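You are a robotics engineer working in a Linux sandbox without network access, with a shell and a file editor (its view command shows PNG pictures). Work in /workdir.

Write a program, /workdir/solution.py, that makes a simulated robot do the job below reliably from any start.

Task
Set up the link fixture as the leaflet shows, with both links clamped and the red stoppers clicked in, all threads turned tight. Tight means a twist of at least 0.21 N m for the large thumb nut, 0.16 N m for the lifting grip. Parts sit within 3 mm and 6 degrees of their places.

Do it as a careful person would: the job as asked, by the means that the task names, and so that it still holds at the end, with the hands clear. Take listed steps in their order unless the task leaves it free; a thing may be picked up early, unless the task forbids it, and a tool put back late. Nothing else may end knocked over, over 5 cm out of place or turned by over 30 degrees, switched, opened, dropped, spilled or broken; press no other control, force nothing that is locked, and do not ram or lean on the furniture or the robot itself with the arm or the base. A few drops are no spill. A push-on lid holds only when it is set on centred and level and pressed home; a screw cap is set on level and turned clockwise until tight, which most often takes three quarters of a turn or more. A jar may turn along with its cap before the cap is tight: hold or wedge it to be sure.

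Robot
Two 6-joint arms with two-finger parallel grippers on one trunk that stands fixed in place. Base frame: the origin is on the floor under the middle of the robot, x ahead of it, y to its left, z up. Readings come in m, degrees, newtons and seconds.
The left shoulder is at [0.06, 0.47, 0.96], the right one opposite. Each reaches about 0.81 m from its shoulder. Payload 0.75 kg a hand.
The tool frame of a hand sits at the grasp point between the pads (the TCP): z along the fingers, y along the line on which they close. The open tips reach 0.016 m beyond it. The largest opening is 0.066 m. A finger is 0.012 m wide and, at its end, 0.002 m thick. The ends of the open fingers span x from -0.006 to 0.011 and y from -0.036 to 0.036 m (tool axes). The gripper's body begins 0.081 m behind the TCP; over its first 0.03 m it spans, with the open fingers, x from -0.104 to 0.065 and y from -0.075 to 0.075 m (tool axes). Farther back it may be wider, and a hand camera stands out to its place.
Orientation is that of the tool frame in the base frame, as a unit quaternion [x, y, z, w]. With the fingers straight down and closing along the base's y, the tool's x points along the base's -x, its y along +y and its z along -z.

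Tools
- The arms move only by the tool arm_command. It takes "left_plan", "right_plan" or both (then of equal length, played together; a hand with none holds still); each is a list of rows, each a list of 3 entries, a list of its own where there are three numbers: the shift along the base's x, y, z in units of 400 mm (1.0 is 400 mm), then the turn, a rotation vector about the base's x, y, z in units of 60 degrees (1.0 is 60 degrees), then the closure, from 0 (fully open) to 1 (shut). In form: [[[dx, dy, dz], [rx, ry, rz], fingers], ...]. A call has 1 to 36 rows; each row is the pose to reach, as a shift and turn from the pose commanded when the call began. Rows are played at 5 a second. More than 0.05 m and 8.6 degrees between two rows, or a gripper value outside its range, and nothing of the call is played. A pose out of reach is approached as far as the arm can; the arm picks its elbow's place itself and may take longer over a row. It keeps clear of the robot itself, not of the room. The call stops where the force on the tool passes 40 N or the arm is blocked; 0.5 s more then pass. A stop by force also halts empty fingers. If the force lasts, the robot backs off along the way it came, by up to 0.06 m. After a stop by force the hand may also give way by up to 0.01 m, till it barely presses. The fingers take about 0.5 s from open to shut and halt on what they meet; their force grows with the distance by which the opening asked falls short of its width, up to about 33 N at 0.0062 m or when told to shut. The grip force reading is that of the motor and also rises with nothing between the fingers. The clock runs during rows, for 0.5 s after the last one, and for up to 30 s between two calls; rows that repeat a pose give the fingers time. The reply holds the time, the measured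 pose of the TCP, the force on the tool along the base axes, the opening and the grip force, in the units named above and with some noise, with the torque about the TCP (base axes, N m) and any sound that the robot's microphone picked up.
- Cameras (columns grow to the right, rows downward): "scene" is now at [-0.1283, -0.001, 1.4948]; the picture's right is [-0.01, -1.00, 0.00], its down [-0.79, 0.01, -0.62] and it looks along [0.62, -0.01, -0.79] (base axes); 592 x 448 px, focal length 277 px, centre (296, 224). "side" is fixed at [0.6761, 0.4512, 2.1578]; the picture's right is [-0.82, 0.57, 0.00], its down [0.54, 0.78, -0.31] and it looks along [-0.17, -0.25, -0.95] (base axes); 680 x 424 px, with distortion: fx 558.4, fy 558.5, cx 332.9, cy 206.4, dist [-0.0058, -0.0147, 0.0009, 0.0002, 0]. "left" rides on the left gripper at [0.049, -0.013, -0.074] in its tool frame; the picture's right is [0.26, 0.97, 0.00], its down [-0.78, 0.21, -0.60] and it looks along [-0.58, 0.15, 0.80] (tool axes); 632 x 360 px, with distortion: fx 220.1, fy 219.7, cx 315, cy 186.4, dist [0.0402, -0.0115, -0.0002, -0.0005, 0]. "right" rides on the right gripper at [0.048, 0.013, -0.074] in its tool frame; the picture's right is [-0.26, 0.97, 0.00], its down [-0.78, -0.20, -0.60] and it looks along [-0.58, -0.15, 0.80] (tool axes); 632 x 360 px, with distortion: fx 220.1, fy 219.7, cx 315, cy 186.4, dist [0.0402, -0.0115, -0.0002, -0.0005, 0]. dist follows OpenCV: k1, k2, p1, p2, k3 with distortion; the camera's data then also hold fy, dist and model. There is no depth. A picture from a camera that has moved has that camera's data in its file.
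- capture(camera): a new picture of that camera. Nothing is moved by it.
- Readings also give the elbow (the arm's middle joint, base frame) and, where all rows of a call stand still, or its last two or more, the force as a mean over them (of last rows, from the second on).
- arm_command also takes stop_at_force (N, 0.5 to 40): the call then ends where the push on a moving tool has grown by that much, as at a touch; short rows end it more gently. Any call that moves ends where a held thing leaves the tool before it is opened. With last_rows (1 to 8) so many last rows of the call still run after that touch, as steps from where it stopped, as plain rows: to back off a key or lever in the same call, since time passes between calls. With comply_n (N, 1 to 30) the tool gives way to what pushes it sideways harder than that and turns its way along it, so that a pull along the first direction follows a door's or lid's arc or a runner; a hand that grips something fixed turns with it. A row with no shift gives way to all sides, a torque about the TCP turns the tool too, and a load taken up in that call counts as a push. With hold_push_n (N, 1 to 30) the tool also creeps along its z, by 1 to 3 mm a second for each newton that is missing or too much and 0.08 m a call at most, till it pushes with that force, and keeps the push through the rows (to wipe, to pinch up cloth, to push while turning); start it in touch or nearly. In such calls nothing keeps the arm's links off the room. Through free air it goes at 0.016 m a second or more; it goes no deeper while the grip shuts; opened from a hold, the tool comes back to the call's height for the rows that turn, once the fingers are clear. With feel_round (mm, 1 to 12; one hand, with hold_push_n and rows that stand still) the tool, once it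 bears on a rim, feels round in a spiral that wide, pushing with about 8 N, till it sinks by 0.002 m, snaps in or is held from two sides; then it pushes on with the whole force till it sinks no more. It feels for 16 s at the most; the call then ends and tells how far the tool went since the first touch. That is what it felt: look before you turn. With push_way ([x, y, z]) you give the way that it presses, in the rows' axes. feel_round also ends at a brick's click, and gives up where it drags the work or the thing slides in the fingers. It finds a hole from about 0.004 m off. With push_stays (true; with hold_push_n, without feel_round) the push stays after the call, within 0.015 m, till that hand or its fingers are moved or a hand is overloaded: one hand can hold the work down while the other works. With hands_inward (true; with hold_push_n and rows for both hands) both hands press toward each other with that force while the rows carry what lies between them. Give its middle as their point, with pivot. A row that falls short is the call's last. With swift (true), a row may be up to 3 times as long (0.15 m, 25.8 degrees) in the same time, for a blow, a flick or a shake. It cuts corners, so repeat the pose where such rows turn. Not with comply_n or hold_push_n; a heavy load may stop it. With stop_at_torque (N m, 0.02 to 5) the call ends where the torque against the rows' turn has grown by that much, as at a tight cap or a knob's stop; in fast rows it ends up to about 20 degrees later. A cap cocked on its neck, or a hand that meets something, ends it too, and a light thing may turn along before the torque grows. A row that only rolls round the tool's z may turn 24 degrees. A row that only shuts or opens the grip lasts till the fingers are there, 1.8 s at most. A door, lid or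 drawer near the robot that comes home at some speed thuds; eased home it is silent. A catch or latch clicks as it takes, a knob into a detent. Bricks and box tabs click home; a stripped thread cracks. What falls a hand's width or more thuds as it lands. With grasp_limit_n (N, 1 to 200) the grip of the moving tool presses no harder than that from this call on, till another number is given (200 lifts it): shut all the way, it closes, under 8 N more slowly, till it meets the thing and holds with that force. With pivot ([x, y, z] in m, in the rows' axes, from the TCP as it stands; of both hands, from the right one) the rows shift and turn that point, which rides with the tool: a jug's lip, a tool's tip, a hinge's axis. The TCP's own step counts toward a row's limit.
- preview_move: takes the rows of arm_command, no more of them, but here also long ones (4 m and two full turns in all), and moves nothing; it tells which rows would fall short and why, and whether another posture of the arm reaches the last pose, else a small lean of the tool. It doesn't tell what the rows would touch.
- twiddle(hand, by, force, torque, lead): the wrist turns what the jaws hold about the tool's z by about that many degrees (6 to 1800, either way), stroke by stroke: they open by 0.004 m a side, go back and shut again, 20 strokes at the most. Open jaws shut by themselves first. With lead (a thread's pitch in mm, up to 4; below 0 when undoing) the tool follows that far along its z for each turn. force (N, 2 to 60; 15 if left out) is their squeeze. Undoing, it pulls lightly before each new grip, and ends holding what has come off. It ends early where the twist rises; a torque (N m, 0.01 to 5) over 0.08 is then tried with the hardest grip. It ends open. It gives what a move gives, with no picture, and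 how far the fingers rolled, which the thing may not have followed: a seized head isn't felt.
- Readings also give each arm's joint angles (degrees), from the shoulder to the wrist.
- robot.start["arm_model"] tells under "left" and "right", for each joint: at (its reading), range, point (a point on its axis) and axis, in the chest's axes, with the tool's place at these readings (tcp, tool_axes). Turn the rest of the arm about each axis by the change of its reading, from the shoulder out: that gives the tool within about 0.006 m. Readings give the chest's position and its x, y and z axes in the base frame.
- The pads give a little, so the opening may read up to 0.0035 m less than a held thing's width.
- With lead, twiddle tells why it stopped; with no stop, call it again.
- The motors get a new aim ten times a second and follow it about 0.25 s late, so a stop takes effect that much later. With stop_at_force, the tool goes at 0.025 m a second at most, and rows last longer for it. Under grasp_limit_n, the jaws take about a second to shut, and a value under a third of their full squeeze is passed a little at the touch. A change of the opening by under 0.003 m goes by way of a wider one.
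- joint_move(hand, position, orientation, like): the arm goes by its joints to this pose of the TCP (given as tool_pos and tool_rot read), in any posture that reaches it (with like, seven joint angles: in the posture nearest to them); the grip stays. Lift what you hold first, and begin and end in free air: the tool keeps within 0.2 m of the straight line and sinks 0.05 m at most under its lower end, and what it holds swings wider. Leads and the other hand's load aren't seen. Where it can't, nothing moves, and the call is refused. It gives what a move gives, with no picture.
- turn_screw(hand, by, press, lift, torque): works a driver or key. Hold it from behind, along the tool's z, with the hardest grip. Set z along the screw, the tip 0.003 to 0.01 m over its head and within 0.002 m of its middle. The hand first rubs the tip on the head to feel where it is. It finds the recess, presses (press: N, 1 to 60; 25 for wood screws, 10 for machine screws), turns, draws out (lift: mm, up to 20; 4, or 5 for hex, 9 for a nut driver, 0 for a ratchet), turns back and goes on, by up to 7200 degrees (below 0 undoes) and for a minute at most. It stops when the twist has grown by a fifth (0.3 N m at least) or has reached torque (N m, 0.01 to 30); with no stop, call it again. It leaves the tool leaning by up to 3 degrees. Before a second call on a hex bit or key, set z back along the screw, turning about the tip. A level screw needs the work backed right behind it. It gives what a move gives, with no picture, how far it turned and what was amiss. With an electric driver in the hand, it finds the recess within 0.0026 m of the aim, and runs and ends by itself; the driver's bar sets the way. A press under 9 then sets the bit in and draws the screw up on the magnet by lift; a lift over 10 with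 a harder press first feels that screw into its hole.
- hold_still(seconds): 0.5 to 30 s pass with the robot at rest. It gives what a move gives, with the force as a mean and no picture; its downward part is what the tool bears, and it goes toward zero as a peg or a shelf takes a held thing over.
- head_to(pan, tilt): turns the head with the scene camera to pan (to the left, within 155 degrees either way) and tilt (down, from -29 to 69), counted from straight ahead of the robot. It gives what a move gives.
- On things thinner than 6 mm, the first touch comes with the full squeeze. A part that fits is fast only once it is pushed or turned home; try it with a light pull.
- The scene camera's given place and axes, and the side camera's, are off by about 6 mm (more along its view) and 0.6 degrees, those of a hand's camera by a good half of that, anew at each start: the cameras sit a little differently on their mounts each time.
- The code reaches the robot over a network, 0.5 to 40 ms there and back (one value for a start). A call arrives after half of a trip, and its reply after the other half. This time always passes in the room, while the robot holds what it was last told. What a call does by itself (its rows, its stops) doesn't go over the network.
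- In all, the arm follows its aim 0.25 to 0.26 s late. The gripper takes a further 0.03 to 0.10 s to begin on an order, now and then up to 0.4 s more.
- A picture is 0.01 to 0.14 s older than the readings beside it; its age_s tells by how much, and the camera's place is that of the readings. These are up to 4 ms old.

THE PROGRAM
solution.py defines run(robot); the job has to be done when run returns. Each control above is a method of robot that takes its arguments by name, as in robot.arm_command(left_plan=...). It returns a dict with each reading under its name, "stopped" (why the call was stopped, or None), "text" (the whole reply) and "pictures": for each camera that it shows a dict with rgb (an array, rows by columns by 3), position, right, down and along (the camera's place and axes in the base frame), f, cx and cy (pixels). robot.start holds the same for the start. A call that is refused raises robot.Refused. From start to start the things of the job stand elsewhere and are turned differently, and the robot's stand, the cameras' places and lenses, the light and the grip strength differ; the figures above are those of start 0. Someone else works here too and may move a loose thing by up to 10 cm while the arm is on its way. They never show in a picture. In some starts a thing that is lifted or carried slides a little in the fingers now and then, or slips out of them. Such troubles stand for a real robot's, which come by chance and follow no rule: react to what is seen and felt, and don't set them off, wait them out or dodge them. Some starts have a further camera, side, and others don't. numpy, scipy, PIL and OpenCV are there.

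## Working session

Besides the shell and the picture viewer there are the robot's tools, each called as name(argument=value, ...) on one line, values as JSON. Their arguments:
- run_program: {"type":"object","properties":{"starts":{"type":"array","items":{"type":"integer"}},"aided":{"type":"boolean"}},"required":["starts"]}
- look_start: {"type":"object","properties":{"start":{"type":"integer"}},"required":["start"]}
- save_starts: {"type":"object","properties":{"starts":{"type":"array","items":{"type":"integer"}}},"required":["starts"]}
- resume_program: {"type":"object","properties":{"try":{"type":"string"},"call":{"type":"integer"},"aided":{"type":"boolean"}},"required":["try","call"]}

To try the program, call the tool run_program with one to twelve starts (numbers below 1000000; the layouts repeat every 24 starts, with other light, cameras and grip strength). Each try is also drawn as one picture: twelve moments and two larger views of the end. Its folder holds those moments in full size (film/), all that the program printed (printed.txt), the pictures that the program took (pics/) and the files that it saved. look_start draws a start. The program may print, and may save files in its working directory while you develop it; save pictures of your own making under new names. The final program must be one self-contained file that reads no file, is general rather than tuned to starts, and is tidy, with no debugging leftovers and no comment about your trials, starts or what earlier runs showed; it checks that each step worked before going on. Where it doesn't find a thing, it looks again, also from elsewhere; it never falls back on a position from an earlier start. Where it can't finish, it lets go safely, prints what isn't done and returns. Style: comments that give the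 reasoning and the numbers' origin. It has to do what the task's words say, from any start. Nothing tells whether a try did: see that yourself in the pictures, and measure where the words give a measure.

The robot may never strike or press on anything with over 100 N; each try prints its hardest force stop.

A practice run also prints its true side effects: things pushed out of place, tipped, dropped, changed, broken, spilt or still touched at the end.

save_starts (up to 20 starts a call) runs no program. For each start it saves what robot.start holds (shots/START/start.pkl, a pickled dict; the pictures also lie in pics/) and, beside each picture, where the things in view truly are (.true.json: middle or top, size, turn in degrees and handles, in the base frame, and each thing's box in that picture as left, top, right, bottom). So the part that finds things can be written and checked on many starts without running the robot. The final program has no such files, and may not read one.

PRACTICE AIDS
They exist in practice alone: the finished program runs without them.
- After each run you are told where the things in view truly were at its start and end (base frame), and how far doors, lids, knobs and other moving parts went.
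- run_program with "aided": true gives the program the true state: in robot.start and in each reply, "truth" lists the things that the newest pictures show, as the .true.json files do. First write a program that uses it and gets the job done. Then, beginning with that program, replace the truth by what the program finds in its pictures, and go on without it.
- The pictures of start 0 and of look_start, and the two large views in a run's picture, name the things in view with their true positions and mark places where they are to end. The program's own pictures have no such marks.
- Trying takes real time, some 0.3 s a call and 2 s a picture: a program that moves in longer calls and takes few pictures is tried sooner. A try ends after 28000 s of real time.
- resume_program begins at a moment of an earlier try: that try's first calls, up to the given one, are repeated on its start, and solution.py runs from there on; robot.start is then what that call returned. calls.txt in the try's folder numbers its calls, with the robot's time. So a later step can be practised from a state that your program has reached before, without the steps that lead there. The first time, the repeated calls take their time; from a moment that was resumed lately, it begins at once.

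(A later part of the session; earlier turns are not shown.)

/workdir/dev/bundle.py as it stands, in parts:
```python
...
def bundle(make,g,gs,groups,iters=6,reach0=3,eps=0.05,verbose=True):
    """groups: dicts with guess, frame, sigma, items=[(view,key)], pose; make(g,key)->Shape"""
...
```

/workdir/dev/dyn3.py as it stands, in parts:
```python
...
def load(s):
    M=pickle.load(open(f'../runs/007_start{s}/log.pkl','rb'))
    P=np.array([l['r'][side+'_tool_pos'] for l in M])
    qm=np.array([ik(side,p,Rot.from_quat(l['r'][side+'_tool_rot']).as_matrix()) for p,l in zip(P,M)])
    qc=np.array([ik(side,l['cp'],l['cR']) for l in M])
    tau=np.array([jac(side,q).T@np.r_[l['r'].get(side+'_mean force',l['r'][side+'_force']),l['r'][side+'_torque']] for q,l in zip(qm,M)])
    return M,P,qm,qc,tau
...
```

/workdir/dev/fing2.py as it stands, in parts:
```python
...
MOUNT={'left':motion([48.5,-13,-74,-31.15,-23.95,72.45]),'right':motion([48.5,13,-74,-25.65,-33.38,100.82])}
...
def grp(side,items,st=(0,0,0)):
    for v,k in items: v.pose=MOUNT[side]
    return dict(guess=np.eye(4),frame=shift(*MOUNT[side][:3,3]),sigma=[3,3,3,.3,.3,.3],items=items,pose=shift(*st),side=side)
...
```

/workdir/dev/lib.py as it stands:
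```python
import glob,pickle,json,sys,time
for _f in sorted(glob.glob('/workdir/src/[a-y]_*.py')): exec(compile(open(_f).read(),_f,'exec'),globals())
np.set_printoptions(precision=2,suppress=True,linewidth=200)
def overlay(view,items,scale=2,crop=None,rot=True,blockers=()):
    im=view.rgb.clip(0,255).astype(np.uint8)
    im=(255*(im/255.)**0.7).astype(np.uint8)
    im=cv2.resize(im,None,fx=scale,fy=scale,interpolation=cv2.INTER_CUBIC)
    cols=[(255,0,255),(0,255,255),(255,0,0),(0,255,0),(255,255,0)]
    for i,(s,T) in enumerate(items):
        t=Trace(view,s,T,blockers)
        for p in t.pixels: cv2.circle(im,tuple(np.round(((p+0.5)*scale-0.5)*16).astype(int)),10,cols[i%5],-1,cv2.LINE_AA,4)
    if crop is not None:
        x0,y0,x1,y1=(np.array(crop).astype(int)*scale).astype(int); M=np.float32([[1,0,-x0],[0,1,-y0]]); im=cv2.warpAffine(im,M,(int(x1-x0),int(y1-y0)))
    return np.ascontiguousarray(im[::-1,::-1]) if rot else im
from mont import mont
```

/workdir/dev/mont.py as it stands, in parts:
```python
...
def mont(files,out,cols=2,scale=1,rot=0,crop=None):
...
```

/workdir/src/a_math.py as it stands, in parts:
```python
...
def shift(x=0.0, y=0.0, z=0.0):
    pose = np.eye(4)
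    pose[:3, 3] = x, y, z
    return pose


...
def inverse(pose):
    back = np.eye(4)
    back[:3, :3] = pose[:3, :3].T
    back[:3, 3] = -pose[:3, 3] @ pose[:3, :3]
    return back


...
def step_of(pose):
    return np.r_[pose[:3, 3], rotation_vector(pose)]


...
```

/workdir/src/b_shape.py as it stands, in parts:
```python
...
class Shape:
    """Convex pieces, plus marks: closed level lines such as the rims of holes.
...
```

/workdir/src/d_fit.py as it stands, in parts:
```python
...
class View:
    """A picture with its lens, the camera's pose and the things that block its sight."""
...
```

```bash
cd /workdir; cat dev/plate1.py; echo ------; cat dev/bundle.py; echo ------; cat dev/fing2.py; echo -----; cat dev/mont.py; echo ----; cat solution.py | tail -60; cat dev/plot.py
```

```text
from lib import *
def plate(g):
    L,W,H,r,px,py1,py2,sx,sy,hx,hy,bx,by,yx0,yx1,yy,tx,tr,th=g
    holes=[(px,py1),(px,py2),(px,-py1),(px,-py2),(sx,sy),(sx,-sy),(hx,hy),(hx,-hy),(bx,by)]
    return Shape([box(L,W,-H,0)]+[lathe((tr,-1),(tr,th-2),(tr-1.5,th),x=tx,y=y) for y in (hy,-hy)],[ring(r,0,x,y,24) for x,y in holes]+[np.array([(yx0,-yy,0),(yx1,-yy,0),(yx1,yy,0),(yx0,yy,0.)])],spacing=2.5)
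g0=np.array([160,296,20,5,-43,79,25,-58,126,38,52,58,-124,-75,-69,60,1,4,52.])
def blue(v):
    s=cv2.GaussianBlur(v.rgb,(0,0),1); return (s[...,2]>1.3*s[...,0]+4)&(s[...,2]>s[...,1]*1.0)
def coarse(v,S,T0):
    # region search
    m=blue(v); s=cv2.GaussianBlur(v.rgb,(0,0),1); green=(s[...,1]>1.08*s[...,2])&(s[...,1]>1.05*s[...,0])&(s[...,1]>45)
    vv,uu=np.mgrid[2:360:5,2:632:5]; w=m[vv,uu].astype(float)-green[vv,uu]; k=w!=0
    P=v.on_level(np.c_[uu[k],vv[k]],752)[:,:2]; w=w[k]
    from scipy.optimize import minimize
    def f(x):
        q=(P-T0[:2,3]-x[:2])@turn(z=x[2]/3)[:2,:2]*(1+x[3]/200); d=np.maximum(abs(q[:,0])-85,abs(q[:,1])-152)
        return -(w*(1-np.tanh(d/6))).sum()+(x**2).sum()*0.02
    x=minimize(f,np.zeros(4),method='BFGS').x
    c=T0[:3,3]+[x[0],x[1],0]; e=v.pose[:3,3]; c=e+(c-e)*(1+x[3]/200)
    return shift(*c)@turn(z=x[2]/3)
if __name__=='__main__':
  S=plate(g0); out=[]; ims=[]
  for s,c in ((5,(549,17)),(9,(545,14)),(17,(545,14))):
    L=pickle.load(open(f'../runs/005_start{s}/log.pkl','rb'))
    for i,l in enumerate(L):
        if l.get('cap') not in ('left','right'): continue
        side=l['cap']; p=l['r']['pictures'][side]; v=View(p); T0=shift(*c,760)
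        st=coarse(v,S,T0); F=shift(*v.pose[:3,3])
        f=max([Fit(S,[v],T0,F,[10,10,10,3,3,3],start=st@shift(*o),reaches=(8,6,5,4,3,3,2,1.4,1,.8,.8)) for o in ((0,0,0),(0,0,8),(0,0,-8),(8,0,0),(-8,0,0))],key=lambda f:f.seen)
        out.append(dict(s=s,side=side,i=i,pic=p,r=L[i-1]['r'],pose=f.pose,match=f.match,seen=f.seen))
        if i%16==1: print(s,side,i,f.step,round(f.match,2),round(f.seen))
        if s==9 and len(ims)<4: ims.append(overlay(v,[(S,f.pose)],1))
  pickle.dump(out,open('plate1.pkl','wb')); mont(ims,'../pics/a.png',2)
------
from lib import *
from scipy.spatial import cKDTree
def bundle(make,g,gs,groups,iters=6,reach0=3,eps=0.05,verbose=True):
    """groups: dicts with guess, frame, sigma, items=[(view,key)], pose; make(g,key)->Shape"""
    g=np.array(g,float); g0=g.copy(); gs=np.array(gs,float)*np.ones(len(g)); free=np.flatnonzero(gs>0); n=len(free)
    for it in range(iters):
        reach=max(0.8,reach0*0.72**it)
        keys={k for G in groups for v,k in G['items']}
        SS={k:[make(g,k)]+[make(g+eps*np.eye(len(g))[j],k) for j in free] for k in keys}
        A=np.diag(1/gs[free]**2); b=-A@(g-g0)[free]; back=[]; tot=np.zeros(3)
        for G in groups:
            within=inverse(G['frame'])@G['guess']; st=step_of(inverse(G['frame'])@G['pose']@inverse(within))
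            nud=[G['frame']@motion(st+0.01*w)@within for w in np.eye(6)]
            H=np.zeros((6+n,6+n)); r=np.zeros(6+n); P=np.diag(1/np.square(G['sigma'])); H[:6,:6]=P; r[:6]=-P@st; t3=np.zeros(3)
            for v,k in G['items']:
                t=Trace(v,SS[k][0],G['pose'])
                if len(t.local)<5: continue
                gaps,clear=t.nearest_edges(reach); J=[]
                for S in SS[k][1:]:
                    t2=Trace(v,S,G['pose']); d,i=cKDTree(np.c_[t2.pixels,t2.normals*8]).query(np.c_[t.pixels,t.normals*8])
                    j=np.sum((t2.pixels[i]-t.pixels)*unit(t.normals+t2.normals[i]),1)/eps; J.append(np.where((abs(j)<12)&(d<6),j,0))
                J=np.c_[Fit.rates(t,nud),np.array(J).T]; w=t.weights*clear/(1+(gaps/reach)**2)**2/0.25
                H+=J.T*w@J; r+=J.T*w@gaps; t3+=[(w*gaps**2).sum(),w.sum(),t.weights.sum()/0.25]
            G['match']=t3[1]/max(t3[2],1e-9); tot+=t3
            Hi=np.linalg.inv(H[:6,:6]); A+=H[6:,6:]-H[6:,:6]@Hi@H[:6,6:]; b+=r[6:]-H[6:,:6]@Hi@r[:6]; back.append((G,st,within,Hi,H[:6,6:],r[:6]))
        dg=np.linalg.solve(A,b); g[free]+=dg
        for G,st,within,Hi,B,r in back:
            G['step']=st+Hi@(r-B@dg); G['pose']=G['frame']@motion(G['step'])@within
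        if verbose and it==iters-1: print('g',g.round(2).tolist(),'\nsd',np.sqrt(np.diag(np.linalg.inv(A))),'rms',round(np.sqrt(tot[0]/tot[1]),3),'match',round(tot[1]/tot[2],2),'last',abs(dg).max().round(2))
    return g
------
from bundle import *
MOUNT={'left':motion([48.5,-13,-74,-31.15,-23.95,72.45]),'right':motion([48.5,13,-74,-25.65,-33.38,100.82])}
def fingers(g,gap):
    xa,xb,zt,y0,t,xc,yc,xk,yk,yo,xr,zr,rr,yr,yi=g
    blade=np.array([(xa,y0,zt),(xb,y0,zt),(xa,y0+t,zt),(xb,y0+t,zt),(xc,yc,-50),(xk,yk,-38),(xk,yo,-38),(xc,yo,-50),(8,yk,-50)])
    a=np.radians(np.arange(-120,91,15)); arc=np.c_[xr+rr*np.cos(a),np.zeros(len(a)),zr+rr*np.sin(a)]
    knee=np.vstack([arc+[0,yi,0],arc+[0,yr,0],[(xk,yk,-38),(xk,yo,-38),(0,yi,-80),(0,yr,-80)]])
    return Shape([(p+[0,gap/2,0])*[1,s,1] for p in (blade,knee) for s in (1,-1)])
g=np.array([8.5,-0.5,15,-0.2,0.6,-14.5,1,19.5,5,23,19.5,-52,8,31,5.5])
def grp(side,items,st=(0,0,0)):
    for v,k in items: v.pose=MOUNT[side]
    return dict(guess=np.eye(4),frame=shift(*MOUNT[side][:3,3]),sigma=[3,3,3,.3,.3,.3],items=items,pose=shift(*st),side=side)
if __name__=='__main__':
  groups=[]
  for s in (0,5):
    L=pickle.load(open(f'../runs/006_start{s}/log.pkl','rb'))
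    for side in MOUNT:
        groups.append(grp(side,[(View(l['r']['pictures'][side]),round(L[i-1]['r'][side+'_finger_gap']*1000,1)) for i,l in enumerate(L) if l.get('cap')==side][:5]))
  for s in range(24):
    d=pickle.load(open(f'../shots/{s}/start.pkl','rb'))
    for side in MOUNT: groups.append(grp(side,[(View(d['pictures'][side]),round(d[side+'_finger_gap']*1000,1))]))
  S=fingers(g,66)
  for G in groups:
    v=G['items'][0][0]
    G['pose']=max([Fit(S,[v],G['guess'],G['frame'],G['sigma'],start=shift(x,y,z),reaches=(12,8,6,4,3,2)) for x in(-2,2) for y in (-2,2) for z in (-3,3)],key=lambda f:f.seen).pose
  g=bundle(fingers,g,2,groups,iters=9,reach0=6)
  st=np.array([G['step'] for G in groups]); m=np.array([G['match'] for G in groups]); print(m)
  print(st[:4],st[[4,5,14,15]]); print(st[4::2].mean(0),st[5::2].mean(0),st[4:].std(0),abs(st).max(0))
  G=groups[1]; mont([overlay(v,[(fingers(g,k),G['pose'])],2,(0,90,632,360)) for v,k in G['items'][::3]],'../pics/a.png',1)
-----
import sys
from PIL import Image, ImageDraw
def mont(files,out,cols=2,scale=1,rot=0,crop=None):
    ims=[]
    for f in files:
        im=Image.open(f).convert('RGB') if isinstance(f,str) else Image.fromarray(f)
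        if crop: im=im.crop(crop)
        if rot: im=im.rotate(rot,expand=True)
        if scale!=1: im=im.resize((int(im.width*scale),int(im.height*scale)),Image.LANCZOS)
        if isinstance(f,str): ImageDraw.Draw(im).text((2,2),f.split('/')[-1],fill=(255,255,0))
        ims.append(im)
    w=max(i.width for i in ims); h=max(i.height for i in ims)
    W=Image.new('RGB',(w*cols,h*((len(ims)+cols-1)//cols)))
    for i,im in enumerate(ims): W.paste(im,(w*(i%cols),h*(i//cols)))
    W.save(out)
----
        t=time.time()
        s.r=s.robot.arm_command(**{s.side+'_plan':rows},**kw)
        s.cp=p; s.cR=R; s.g=g
        LOG.append(dict(side=s.side,cp=p,cR=R,g=g,r=s.r))
        say(s.side,'t',s.r['time_s'],'cmd',p.round(4),'err',((s.p-p)*1000).round(1),rv(s.R@R.T).round(2),'F',s.r[s.side+'_force'],'q',s.r[s.side+'_joint angles'],'gap',s.r[s.side+'_finger_gap'],s.r['stopped'],kw,[x for x in s.r['text'].split(chr(10)) if not x.startswith(('left','right','chest','head','time'))])
        return s.r
    def cap(s,cam=None):
        r=s.robot.capture(camera=cam or s.side); LOG.append(dict(cap=cam or s.side,r=r)); return r
SH={'left':np.array([0.06,0.47,0.96]),'right':np.array([0.06,-0.47,0.96])}
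def heading(side,p): return np.degrees(np.arctan2(p[1]-SH[side][1],p[0]-SH[side][0]))
def lean(side,p,t): return rz(heading(side,p))@ry(-t)@DOWN
def mintilt(side,p,Lmax=0.595):
    for t in range(0,100):
        if np.linalg.norm(np.array(p)-0.2*lean(side,p,t)[:,2]-SH[side])<Lmax: return t
    return None
def polar(side,h,r,z): return np.array([0.06+r*np.cos(np.radians(h)),SH[side][1]+r*np.sin(np.radians(h)),z])
UP=np.hypot(0.3,0.05955); UPA=np.degrees(np.arctan2(0.05955,0.3)); FORE=0.3; HAND=0.1998
def fk(side,q):
    R=rz(q[0]); p=SH[side]+R@ry(q[1]+UPA)@[0,0,UP]
    R=R@ry(q[1]+q[2]); p=p+R@[0,0,FORE]
    R=R@rz(q[3])@ry(q[4])@rz(q[5])
    return p+R@[0,0,HAND],R
def ik(side,p,R):
    w=p-HAND*R[:,2]-SH[side]; r=np.hypot(w[0],w[1]); d=np.linalg.norm(w)
    h=np.degrees(np.arctan2(w[1],w[0]))
    e=np.arccos(np.clip((d*d-UP**2-FORE**2)/(2*UP*FORE),-1,1))
    a=np.arctan2(r,w[2])-np.arctan2(FORE*np.sin(e),UP+FORE*np.cos(e))
    q1=np.degrees(a)-UPA; q2=np.degrees(e)+UPA
    M=(rz(h)@ry(q1+q2)).T@R
    return np.array([h,q1,q2,*np.degrees([np.arctan2(M[1,2],M[0,2]),np.arccos(M[2,2]),np.arctan2(M[2,1],-M[2,0])])])
def say(*a): print(*a,file=open('say.txt','a'))
def run(robot):
    t0=time.time()
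    rng=np.random.default_rng(1)
    first=abs(robot.start['left_tool_pos'][0]-0.3328)<0.002
    A=Arm(robot,'right')
    def jm(p,RR):
        A.r=robot.joint_move(hand='right',position=list(p),orientation=list(Rot.from_matrix(RR).as_quat())); A.cp=p; A.cR=RR
        LOG.append(dict(side=A.side,cp=p,cR=RR,g=A.g,r=A.r)); say(A.r['text'])
    p=np.array([0.70,-0.47,0.92]); RR=lean('right',p,28); jm(p,RR)
    A.go(p-[0,0,0.06],g=0.8)
    q0=ik('right',A.cp,A.cR); q=q0.copy()
    if first:
      for i in range(260):
        j=rng.choice([0,0,1,1,1,2,2,3,4,4,5]); d=np.exp(rng.uniform(np.log(0.03),np.log(3)))*rng.choice([-1,1])
        if abs(q[j]+d-q0[j])>3.2: d=-d
        q[j]+=d; A.go(*fk('right',q),hold=int(rng.integers(0,2)))
    else:
      p0=A.cp.copy()
      for amp in (0.05,0.2,0.5,1,2):
        for i in range(14): A.go(A.cp+[0,amp/1000,0],hold=0)
      for amp in (0.02,0.1,0.3,1):
        for i in range(10): A.go(A.cp+[0,-1/1000,0],rz(amp*(-1)**i)@A.cR,hold=0)
      for i in range(12): A.go(A.cp+[0,-1/1000,0],step=0.0002,hold=0)
      for tilt,x in ((28,0.7),(8,0.62)):
        p=np.array([x,-0.53,0.84]); A.go(p,lean('right',p,tilt))
        A.go(p-[0,0,0.07]); p=p-[0,0,0.105]; A.go(p,step=0.005); RR=A.cR
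        for i in range(40): A.go(p+rng.uniform(-1,1,3)*0.007-[0.003,0,0],Rot.from_rotvec(rng.uniform(-1,1,3),degrees=True).as_matrix()@RR,hold=2)
        A.go(p+[0,0,0.1])
    pickle.dump(LOG,open('log.pkl','wb')); print('wall',t0,time.time()-t0)
import numpy as np, cv2
COL=[(200,0,0),(0,0,220),(0,150,0),(200,0,200),(0,150,200),(150,150,0),(0,0,0),(120,120,120)]
def panel(series,title='',w=420,h=280,line=True):
    im=np.full((h,w,3),255,np.uint8)
    xs=np.concatenate([np.asarray(s[0],float) for s in series]); ys=np.concatenate([np.asarray(s[1],float) for s in series])
    x0,x1,y0,y1=xs.min(),xs.max()+1e-9,ys.min(),ys.max()+1e-9
    T=lambda x,y:(int(45+(x-x0)/(x1-x0)*(w-55)),int(h-20-(y-y0)/(y1-y0)*(h-40)))
    def ticks(a,b):
        s=10**np.floor(np.log10((b-a)/2)); s*=1 if (b-a)/s<6 else 2 if (b-a)/s<12 else 5
        return np.arange(np.ceil(a/s),b/s)*s
    for y in ticks(y0,y1): cv2.line(im,T(x0,y),T(x1,y),(220,220,220)); cv2.putText(im,'%g'%round(y,4),(2,T(x0,y)[1]+4),0,0.35,(0,0,0))
    for x in ticks(x0,x1): cv2.line(im,T(x,y0),T(x,y1),(220,220,220)); cv2.putText(im,'%g'%round(x,4),(T(x,y0)[0]-8,h-5),0,0.35,(0,0,0))
    for i,s in enumerate(series):
        P=[T(x,y) for x,y in zip(s[0],s[1])]
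        for p in P: cv2.circle(im,p,2,COL[i%8],-1)
        if line: cv2.polylines(im,[np.int32(P)],False,COL[i%8],1,cv2.LINE_AA)
    cv2.putText(im,title,(50,13),0,0.45,(0,0,0)); return im
def grid(ps,cols,out='/workdir/pics/a.png'):
    ps=list(ps)
    while len(ps)%cols: ps.append(np.zeros_like(ps[0]))
    cv2.imwrite(out,np.vstack([np.hstack(ps[i:i+cols]) for i in range(0,len(ps),cols)]))
```

View /workdir/pics/leaflet.png

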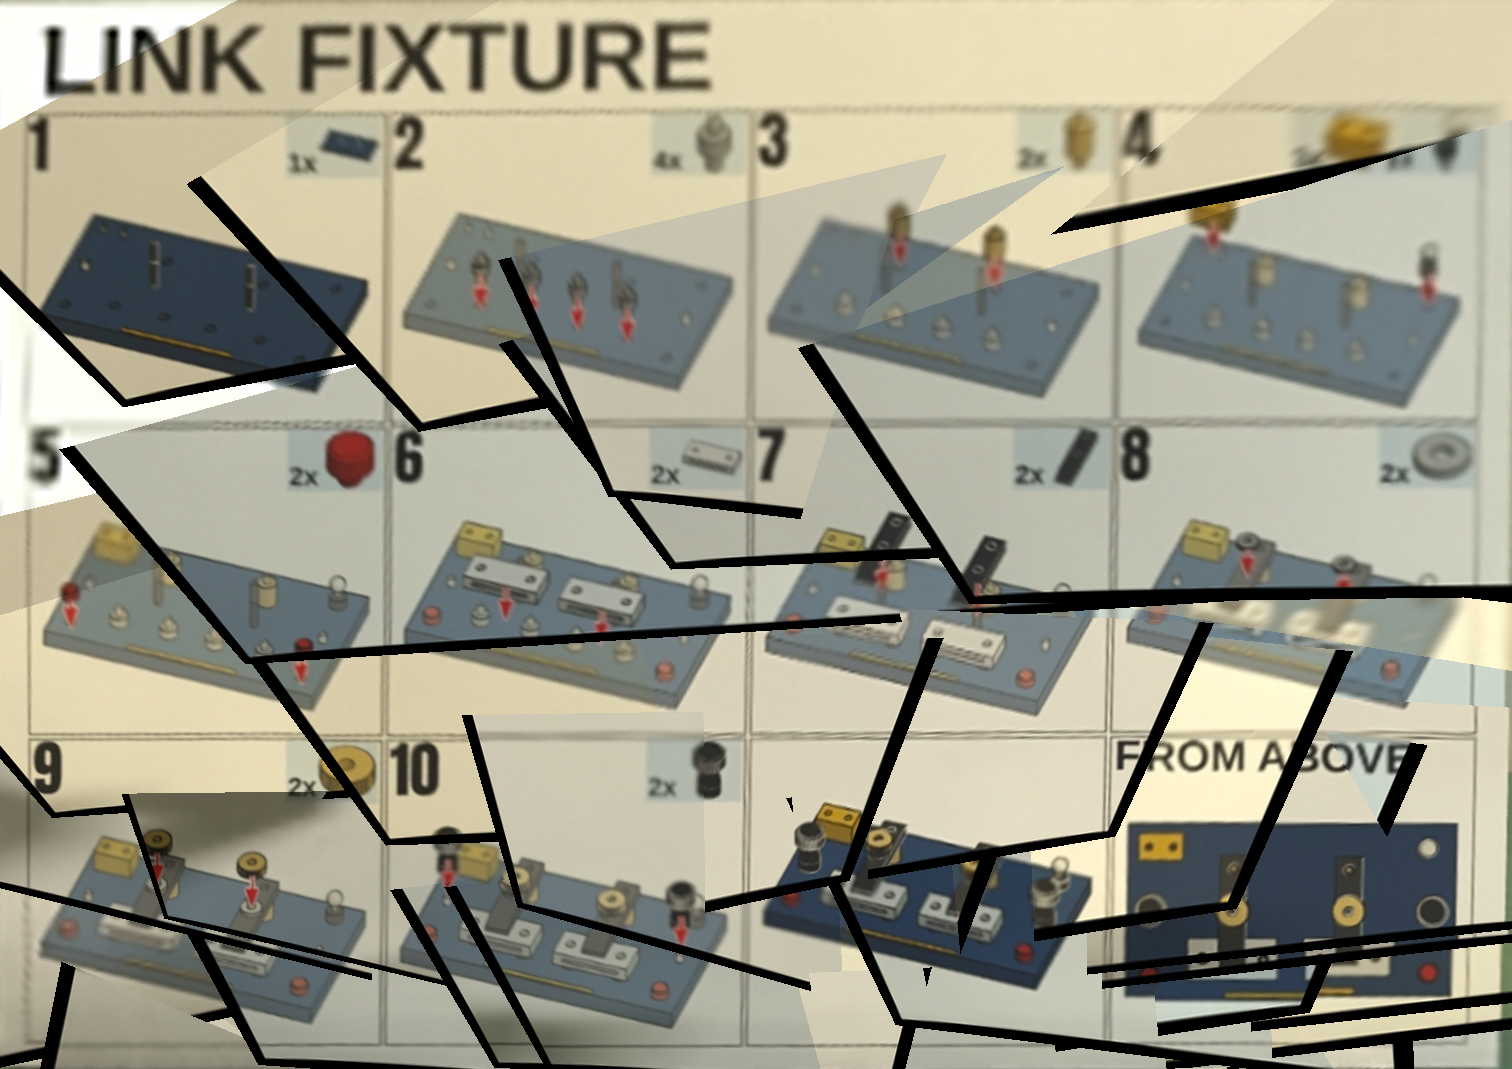

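View /workdir/start0/pics/000_scene.png

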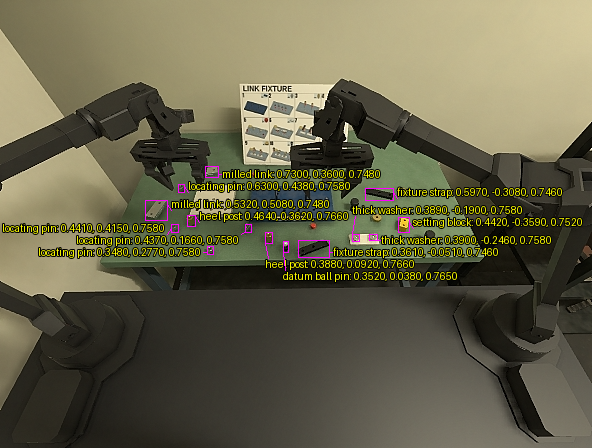

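```bash
cd /workdir/dev; export OMP_NUM_THREADS=1 OPENBLAS_NUM_THREADS=1; sed -i "s/if l.get('cap')==side\]/if l.get('cap')==side and 'side' in L[i-1]]/" fing2.py; time python fing2.py
```

```text
g [6.62, -3.51, 13.95, 1.56, -1.41, -23.12, 5.05, 16.71, 5.84, 26.53, 18.32, -53.13, 8.27, 30.82, 6.48] 
sd [0.05 0.06 0.05 0.04 0.04 0.04 0.02 0.03 0.02 0.04 0.03 0.02 0.01 0.12 0.02] rms 0.309 match 0.35 last 0.27
[0.26 0.3  0.27 0.29 0.4  0.44 0.45 0.39 0.25 0.41 0.39 0.35 0.43 0.41 0.34 0.38 0.33 0.4  0.38 0.4  0.42 0.36 0.22 0.45 0.42 0.39 0.4  0.4  0.37 0.43 0.39 0.32 0.37 0.44 0.4  0.36 0.42 0.41 0.35
 0.4  0.43 0.38 0.36 0.38 0.21 0.44 0.36 0.42 0.34 0.39 0.4  0.42]
[[ 1.66 -2.18  6.45 -0.92 -0.02 -0.65]
 [ 1.33  1.77 -0.04  0.98  0.27  0.48]
 [ 2.82 -1.62  2.93 -0.8   0.41 -0.82]
 [ 1.94  1.06  4.78  1.42  0.28  0.51]] [[ 1.97 -1.35  5.65 -0.44  0.03 -0.34]
 [ 1.33  1.32 -0.48  0.71  0.45  0.3 ]
 [ 2.95 -0.8   2.54 -0.32  0.56 -0.51]
 [ 2.09  0.31  4.45  0.99  0.3   0.22]]
[ 1.28 -1.18  2.89 -0.34  0.34 -0.11] [1.5  1.19 2.36 0.57 0.52 0.33] [2.75 2.31 3.44 0.55 0.34 0.76] [ 8.8   4.98 10.24  1.42  1.06  3.5 ]
real	1m29.482s
user	1m28.686s
sys	0m0.740s
```

View /workdir/pics/a.png

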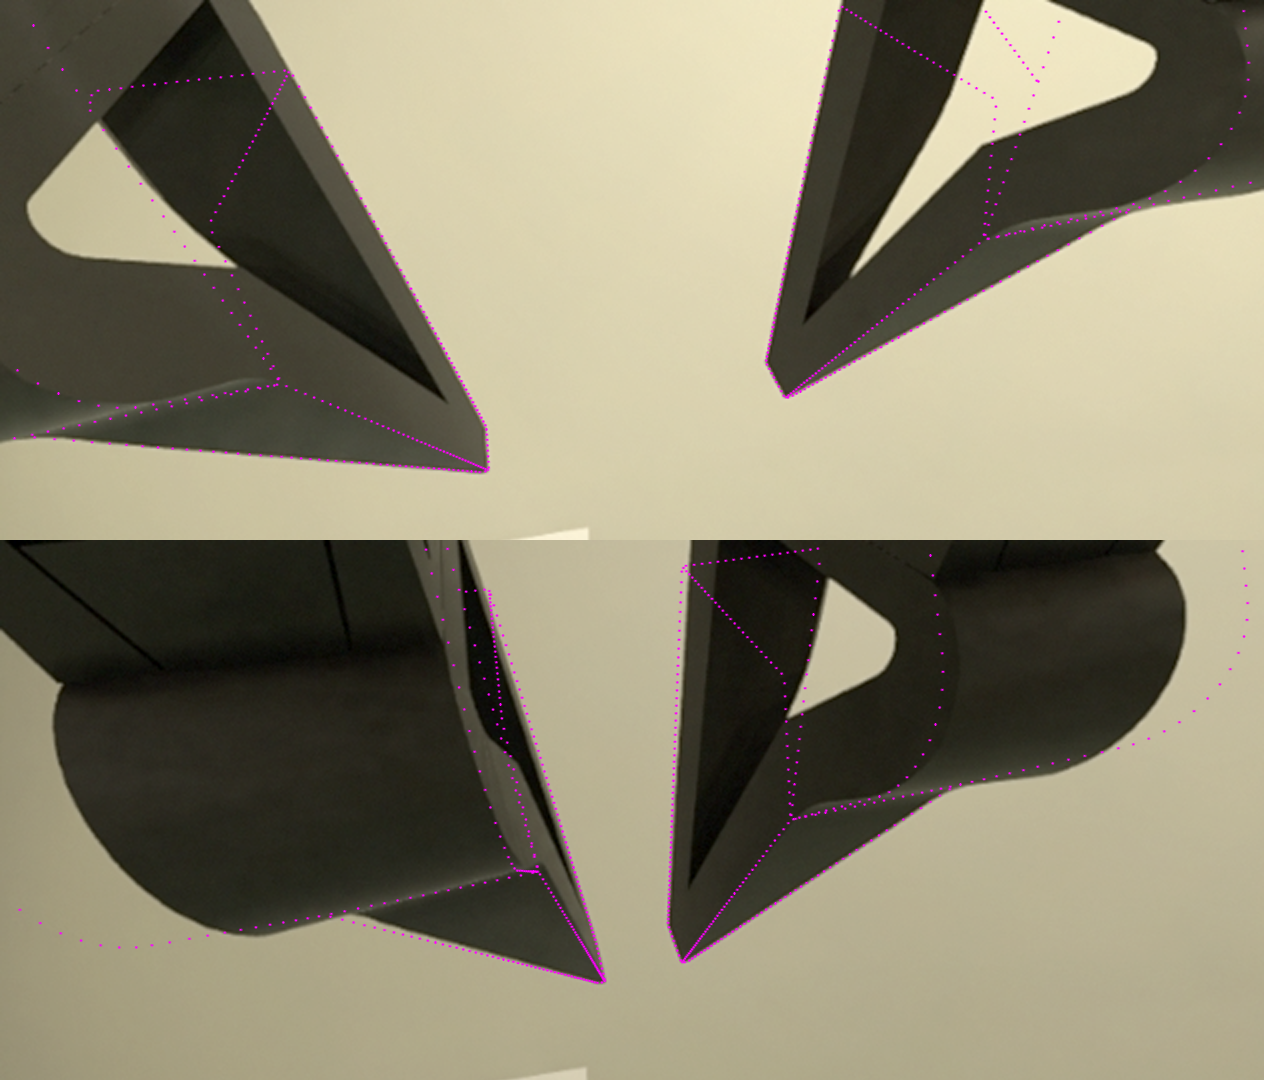

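```bash
cd /workdir/dev; export OMP_NUM_THREADS=1 OPENBLAS_NUM_THREADS=1; cat > fing3.py <<'E'
from bundle import *
from fing2 import MOUNT,grp
def fingers(g,gap):
    xa,xb,zt,y0,t,xc,yc,xk,yk,xo,yo,zb=g
    blade=np.array([(xa,y0,zt),(xb,y0,zb),(xa,y0+t,zt),(xb,y0+t,zb),(xc,yc,-40),(xk,yk,-40),(xo,yo,-40),(xc+6,yo,-40)])
    return Shape([(blade+[0,gap/2,0])*[1,s,1] for s in (1,-1)],spacing=1)
CUT=(Shape([box(64,200,-42,-36)+[-8,0,0]]),np.eye(4))
g=np.array([8.5,-1,15,0,0.5,-17,3,19,5,19,24,15])
if __name__=='__main__':
  groups=[]
  for s,st in ((0,((0,-1,4),(0,1,-3))),(5,((1,0,0),(0,0,2)))):
    L=pickle.load(open(f'../runs/006_start{s}/log.pkl','rb'))
    for side,t in zip(MOUNT,st):
        groups.append(grp(side,[(View(l['r']['pictures'][side]),round(L[i-1]['r'][side+'_finger_gap']*1000,1)) for i,l in enumerate(L) if l.get('cap')==side and 'side' in L[i-1]][:7],t))
        print([k for v,k in groups[-1]['items']])
        groups[-1]['sigma']=[3,3,3,.4,.05,.4]
  for G in groups:
    for v,k in G['items']: v.blockers=[CUT]
  g=bundle(fingers,g,[2,2,2,2,.02,2,2,2,2,2,2,2],groups,iters=14,reach0=14)
  print(np.array([G['step'] for G in groups]),[G['match'] for G in groups])
  G=groups[1]; mont([overlay(v,[(fingers(g,k),G['pose'])],2,(80,90,550,300)) for v,k in G['items'][::2]],'../pics/a.png',2)
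E
time python fing3.py
```

```text
[65.9, 50.1, 32.9, 16.0, 6.1, 0.0, 65.8]
[65.8, 49.8, 33.2, 16.9, 5.9, 0.0, 65.8]
[65.8, 50.1, 33.3, 17.0, 5.8, 0.0, 65.6]
[66.1, 50.2, 33.0, 16.8, 5.9, 0.1, 65.8]
g [15.77, 5.46, 7.87, 0.18, 0.47, -15.92, 5.74, 29.4, 8.69, 22.0, 28.78, 7.13] 
sd [0.04 0.13 0.01 0.03 0.02 1.43 0.25 0.04 0.06 0.08 0.11 0.17] rms 0.372 match 0.53 last 0.5
[[-6.49  2.61 12.    1.04 -0.06  1.65]
 [-6.68 -2.46  6.01 -0.82  0.01 -1.37]
 [-5.14  3.21  9.01  1.22  0.07  1.43]
 [-6.17 -3.53 11.22 -0.38 -0.02 -1.69]] [np.float64(0.5172276356010912), np.float64(0.5513336065052248), np.float64(0.5166080949024093), np.float64(0.5253938876691917)]
real	0m55.123s
user	0m54.201s
sys	0m0.423s
```

View /workdir/pics/a.png

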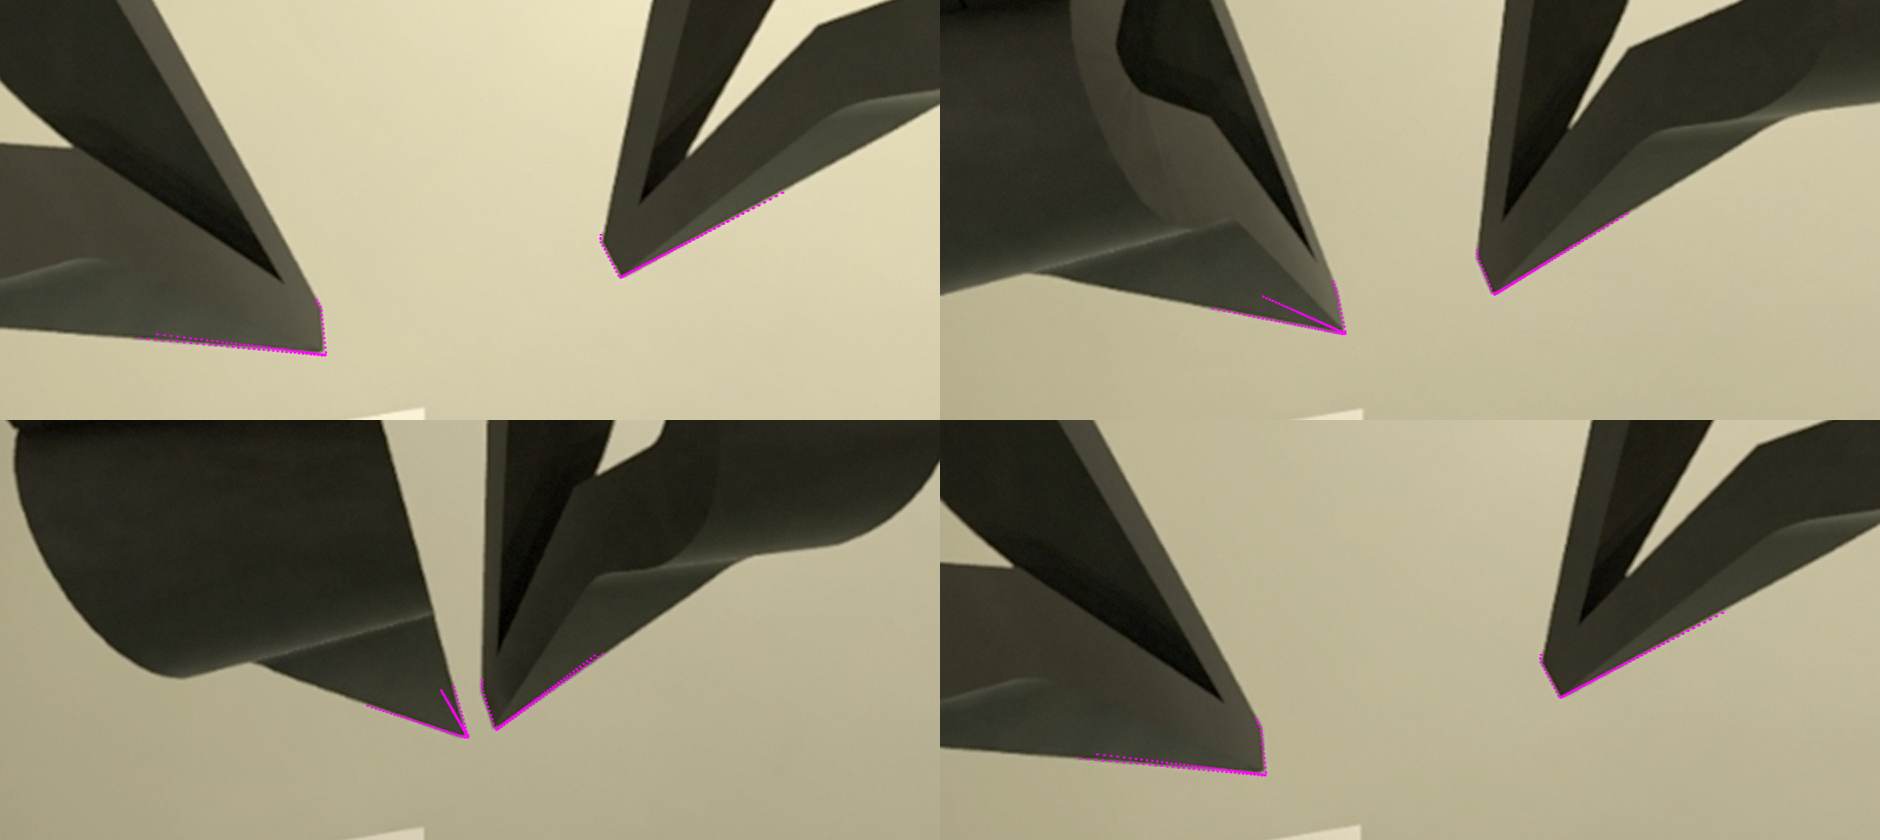

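```bash
cd /workdir/dev; export OMP_NUM_THREADS=1 OPENBLAS_NUM_THREADS=1; cat > fing3.py <<'E'
from bundle import *
from fing2 import MOUNT,grp
def fingers(g,gap):
    xa,xb,zt,y0,t,xc,yc,xk,yk,xo,yo,zb=g
    blade=np.array([(xa,y0,zt),(xb,y0,zb),(xa,y0+t,zt),(xb,y0+t,zb),(xc,yc,-40),(xk,yk,-40),(xo,yo,-40),(xc+6,yo,-40)])
    S=Shape([(blade+[0,gap/2,0])*[1,s,1] for s in (1,-1)],spacing=1)
    S.lengths[(S.points[:,2]<-39)|((S.points[:,2]<-24)&(S.points[:,0]>5))]=0; S.sharp[:]=False
    return S
g=np.array([7.5,-1.5,15,0,0.3,-17,3,18,5,17,25,14.5])
if __name__=='__main__':
  groups=[]
  for s,st in ((0,((1,-1,5),(1,1,-1))),(5,((2,-1,2),(1,0,4)))):
    L=pickle.load(open(f'../runs/006_start{s}/log.pkl','rb'))
    for side,t in zip(MOUNT,st):
        it=[(View(l['r']['pictures'][side]),round(L[i-1]['r'][side+'_finger_gap']*1000,1)) for i,l in enumerate(L) if l.get('cap')==side and 'side' in L[i-1]][:5]
        groups.append(grp(side,it,t))
        groups[-1]['sigma']=[5,5,5,.4,.05,.4]
  g=bundle(fingers,g,[.002,2,.002,2,.02,2,2,.1,.1,2,2,2],groups,iters=14,reach0=10)
  print(np.array([G['step'] for G in groups]),[G['match'] for G in groups])
  G=groups[1]; mont([overlay(v,[(fingers(g,k),G['pose'])],2,(80,90,550,300)) for v,k in G['items'][::4]],'../pics/a.png',2)
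E
time python fing3.py
```

```text
g [7.5, -2.63, 15.0, 0.11, 0.32, -21.63, 5.41, 17.98, 5.27, 18.04, 26.42, 13.55] 
sd [0.   0.06 0.   0.02 0.02 0.14 0.03 0.1  0.08 0.08 0.18 0.22] rms 0.212 match 0.85 last 0.01
[[ 1.45 -0.16  5.43  0.04 -0.11  0.05]
 [ 1.26  0.09 -0.56  0.21 -0.02 -0.13]
 [ 2.78  0.39  2.17  0.19  0.13 -0.13]
 [ 1.71 -0.99  4.63  0.47  0.   -0.2 ]] [np.float64(0.8831744246124149), np.float64(0.8420699161110311), np.float64(0.812145185766628), np.float64(0.868293091095707)]
real	0m42.051s
user	0m41.421s
sys	0m0.252s
```

View /workdir/pics/a.png

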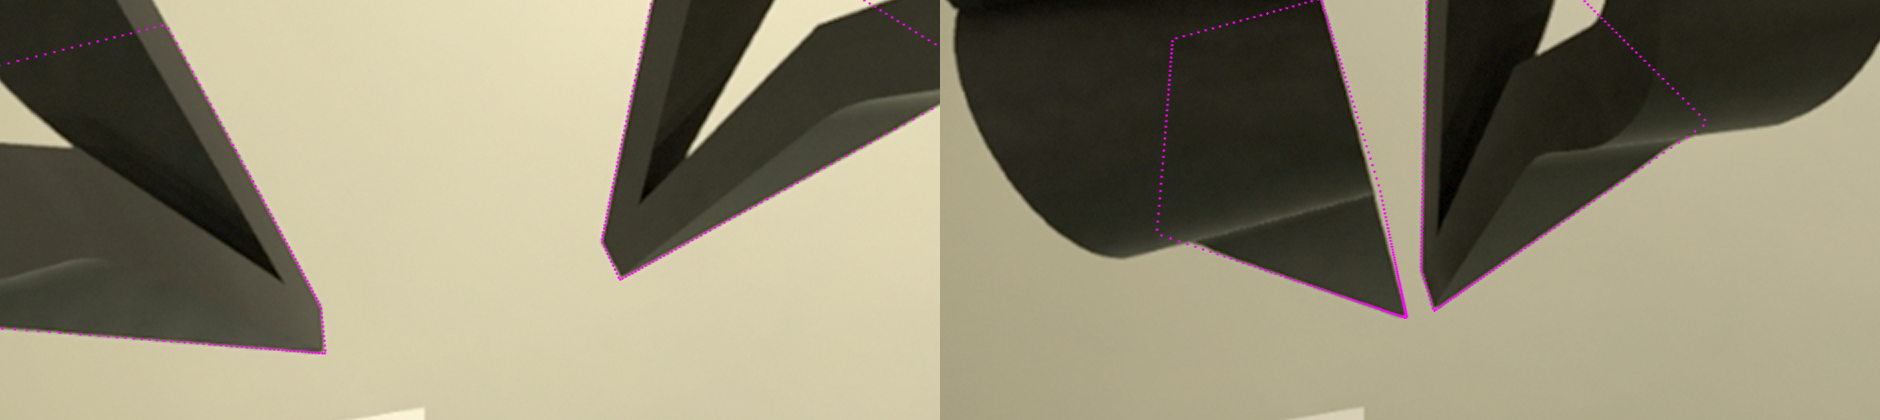

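```bash
cd /workdir/dev; export OMP_NUM_THREADS=1 OPENBLAS_NUM_THREADS=1; cat > fing4.py <<'E'
from fing3 import *
g=[7.5, -2.63, 15.0, 0.11, 0.32, -21.63, 5.41, 17.98, 5.7, 18.04, 26.42, 13.55]
S=fingers(g,65.85); out=[]
for s in range(24):
    d=pickle.load(open(f'../shots/{s}/start.pkl','rb'))
    for side in MOUNT:
        v=View(d['pictures'][side]); T=shift(*np.array(d[side+'_tool_pos'])*1000); T[:3,:3]=Rotation.from_quat(d[side+'_tool_rot']).as_matrix()
        rd=step_of(inverse(T)@v.pose@inverse(MOUNT[side]));  rd[:3]=(inverse(T)@v.pose)[:3,3]-MOUNT[side][:3,3]
        v.pose=MOUNT[side]
        f=max([Fit(S,[v],np.eye(4),shift(*v.pose[:3,3]),[4,4,4,.2,.01,.2],start=shift(x,y,z),reaches=(12,8,6,4,3,2,1,1)) for x,y,z in((1,0,3),(1,2,0),(1,-2,0),(1,0,7))],key=lambda f:f.seen)
        out.append(np.r_[f.step,f.match,rd]); 
out=np.array(out); print(out[:12]); print(out[::2].mean(0),out[1::2].mean(0),out.std(0),out.min(0),out.max(0),sep='\n')
E
time python fing4.py
python - <<'E'
import sys; sys.path.insert(0,'/workdir/dev')
from lib import *
L=pickle.load(open('/workdir/runs/005_start0/log.pkl','rb'))
for i,l in enumerate(L):
    if 'cap' in l: print(i,l['cap'],L[i-1].get('cp'),end=' | ')
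print()
for t in json.load(open(glob.glob('/workdir/shots/0/pics/*side.true.json')[0])): print(t)
E
```

```text
[[ 1.44 -0.11  5.3   0.05 -0.    0.07  0.92 -1.55 -0.2  -0.33  0.08  0.07 -0.04]
 [ 1.24 -0.09 -0.45  0.15 -0.   -0.18  0.9  -0.56 -0.24  0.26  0.08 -0.02 -0.09]
 [ 6.89 -2.91 -3.04  0.13  0.   -0.11  0.9   0.55  1.19 -0.2  -0.07  0.09  0.1 ]
 [-0.94 -0.49  4.12 -0.15  0.    0.02  0.87  0.26  0.41  0.28 -0.01  0.05  0.12]
 [ 0.49  1.19 -4.8   0.07  0.    0.13  0.93  0.92 -0.35 -0.09  0.04 -0.08 -0.04]
 [ 0.15  0.17  5.77  0.1   0.   -0.12  0.92  0.39 -0.28  0.43 -0.02 -0.05 -0.11]
 [ 0.47  0.07 -0.89  0.18  0.   -0.39  0.86 -0.6   1.15  0.21 -0.01  0.05  0.02]
 [ 1.49 -4.13  3.46  0.2   0.   -0.09  0.88 -0.43  0.25  0.05  0.02  0.01  0.05]
 [ 3.82 -4.19 -2.18  0.21 -0.    0.02  0.88 -1.4   0.49 -0.21  0.04  0.04  0.02]
 [ 2.65  3.25  5.68 -0.33  0.   -0.1   0.93 -0.24 -0.04  0.55  0.09  0.05  0.01]
 [ 2.98  0.39  2.44  0.17  0.   -0.13  0.86  1.57  0.39 -0.1   0.02  0.03 -0.01]
 [ 1.94 -1.04  4.14  0.41 -0.   -0.23  0.92  0.54 -0.19 -0.01  0.03  0.03 -0.01]]
[ 1.   -0.26  2.55  0.13  0.    0.08  0.88  0.09  0.41 -0.04 -0.   -0.   -0.01]
[ 1.62 -0.03  2.11  0.04  0.   -0.08  0.9   0.03 -0.01  0.3   0.01 -0.   -0.03]
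[2.77 2.26 3.76 0.14 0.   0.2  0.03 0.82 0.7  0.3  0.06 0.06 0.07]
[-3.2  -4.19 -5.11 -0.33 -0.   -0.39  0.77 -1.55 -1.15 -0.33 -0.15 -0.17 -0.17]
[8.91 5.34 9.96 0.41 0.01 0.68 0.93 1.87 1.69 0.98 0.14 0.1  0.12]
2 scene [ 0.41 -0.47  1.  ] | 3 side None | 6 left [0.35 0.28 0.8 ] | 8 left [0.35 0.28 0.8 ] | 10 left [0.35 0.28 0.79] | 14 left [0.35 0.04 0.82] | 16 left [0.35 0.04 0.81] | 18 left [0.35 0.04 0.8 ] | 22 left [0.46 0.36 0.82] | 24 left [0.46 0.36 0.81] | 26 left [0.46 0.36 0.8 ] | 30 left [0.53 0.51 0.78] | 32 left [0.53 0.51 0.78] | 34 left [0.53 0.51 0.77] | 39 right [ 0.36 -0.05  0.79] | 41 right [ 0.36 -0.05  0.78] | 43 right [ 0.36 -0.05  0.77] | 47 right [ 0.44 -0.05  0.79] | 49 right [ 0.44 -0.05  0.79] | 51 right [ 0.44 -0.05  0.78] | 55 right [ 0.39 -0.25  0.8 ] | 57 right [ 0.39 -0.25  0.79] | 59 right [ 0.39 -0.25  0.78] | 63 right [ 0.44 -0.36  0.79] | 65 right [ 0.44 -0.36  0.79] | 67 right [ 0.44 -0.36  0.78] | 71 right [ 0.38 -0.41  0.82] | 73 right [ 0.38 -0.41  0.82] | 75 right [ 0.38 -0.41  0.81] | 79 right [ 0.59 -0.41  0.79] | 81 right [ 0.59 -0.41  0.78] | 83 right [ 0.59 -0.41  0.77] | 
time_s
things
real	0m4.185s
user	0m4.058s
sys	0m0.103s
```

```bash
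cd /workdir/dev; export OMP_NUM_THREADS=1 OPENBLAS_NUM_THREADS=1; cat > cu.py <<'E'
from lib import *
L=pickle.load(open('/workdir/runs/005_start0/log.pkl','rb'))
def pic(i): return L[i]['r']['pictures'][L[i]['cap']]
if __name__=='__main__':
    ims=[]
    for i in map(int,sys.argv[1:]):
        v=View(pic(i)); ims.append(overlay(v,[],4,(240,80,390,230)))
    mont(ims,'../pics/a.png',3)
E
python cu.py 6 8 10 14 16 18 22 24 26; python -c "
import json
for t in json.load(open('/workdir/shots/0/pics/000_side.true.json'))['things']: print({k:v for k,v in t.items() if k!='box'})"
```

```text
{'name': 'locating pin', 'centre': [0.348, 0.277, 0.758], 'size': [0.018, 0.018, 0.037], 'yaw': -37.0, 'tilt': 0, 'foot_top_z': [0.74, 0.777]}
{'name': 'locating pin', 'centre': [0.63, 0.438, 0.758], 'size': [0.018, 0.018, 0.037], 'yaw': -116.0, 'tilt': 0, 'foot_top_z': [0.74, 0.777]}
{'name': 'locating pin', 'centre': [0.441, 0.415, 0.758], 'size': [0.018, 0.018, 0.037], 'yaw': 56.0, 'tilt': 0, 'foot_top_z': [0.74, 0.777]}
{'name': 'locating pin', 'centre': [0.437, 0.166, 0.758], 'size': [0.018, 0.018, 0.037], 'yaw': 56.0, 'tilt': 0, 'foot_top_z': [0.74, 0.777]}
{'name': 'heel post', 'centre': [0.464, 0.362, 0.766], 'size': [0.02, 0.02, 0.051], 'yaw': 22.0, 'tilt': 0, 'foot_top_z': [0.74, 0.791]}
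{'name': 'heel post', 'centre': [0.388, 0.092, 0.766], 'size': [0.02, 0.02, 0.051], 'yaw': 90.0, 'tilt': 0, 'foot_top_z': [0.74, 0.791]}
{'name': 'datum ball pin', 'centre': [0.352, 0.038, 0.765], 'size': [0.018, 0.018, 0.051], 'yaw': -39.0, 'tilt': 0, 'foot_top_z': [0.74, 0.791]}
{'name': 'setting block', 'centre': [0.442, -0.359, 0.752], 'size': [0.04, 0.025, 0.025], 'yaw': 158.0, 'tilt': 0, 'foot_top_z': [0.74, 0.765]}
{'name': 'milled link', 'centre': [0.532, 0.508, 0.748], 'size': [0.08, 0.036, 0.016], 'yaw': -14.0, 'tilt': 0, 'foot_top_z': [0.74, 0.756]}
{'name': 'fixture strap', 'centre': [0.361, -0.051, 0.746], 'size': [0.024, 0.102, 0.012], 'yaw': 23.0, 'tilt': 0, 'foot_top_z': [0.74, 0.752]}
{'name': 'thick washer', 'centre': [0.389, -0.19, 0.758], 'size': [0.023, 0.023, 0.005], 'yaw': -89.0, 'tilt': 0, 'foot_top_z': [0.756, 0.761]}
{'name': 'milled link', 'centre': [0.73, 0.36, 0.748], 'size': [0.08, 0.036, 0.016], 'yaw': -77.0, 'tilt': 0, 'foot_top_z': [0.74, 0.756]}
{'name': 'fixture strap', 'centre': [0.597, -0.308, 0.746], 'size': [0.024, 0.102, 0.012], 'yaw': 161.0, 'tilt': 0, 'foot_top_z': [0.74, 0.752]}
{'name': 'thick washer', 'centre': [0.39, -0.246, 0.758], 'size': [0.023, 0.023, 0.005], 'yaw': -89.0, 'tilt': 0, 'foot_top_z': [0.756, 0.761]}
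{'name': 'chip stopper', 'centre': [0.706, 0.166, 0.749], 'size': [0.018, 0.018, 0.019], 'yaw': 132.0, 'tilt': 0, 'foot_top_z': [0.74, 0.759]}
{'name': 'chip stopper', 'centre': [0.442, -0.054, 0.749], 'size': [0.018, 0.018, 0.019], 'yaw': -8.0, 'tilt': 0, 'foot_top_z': [0.74, 0.759]}
```

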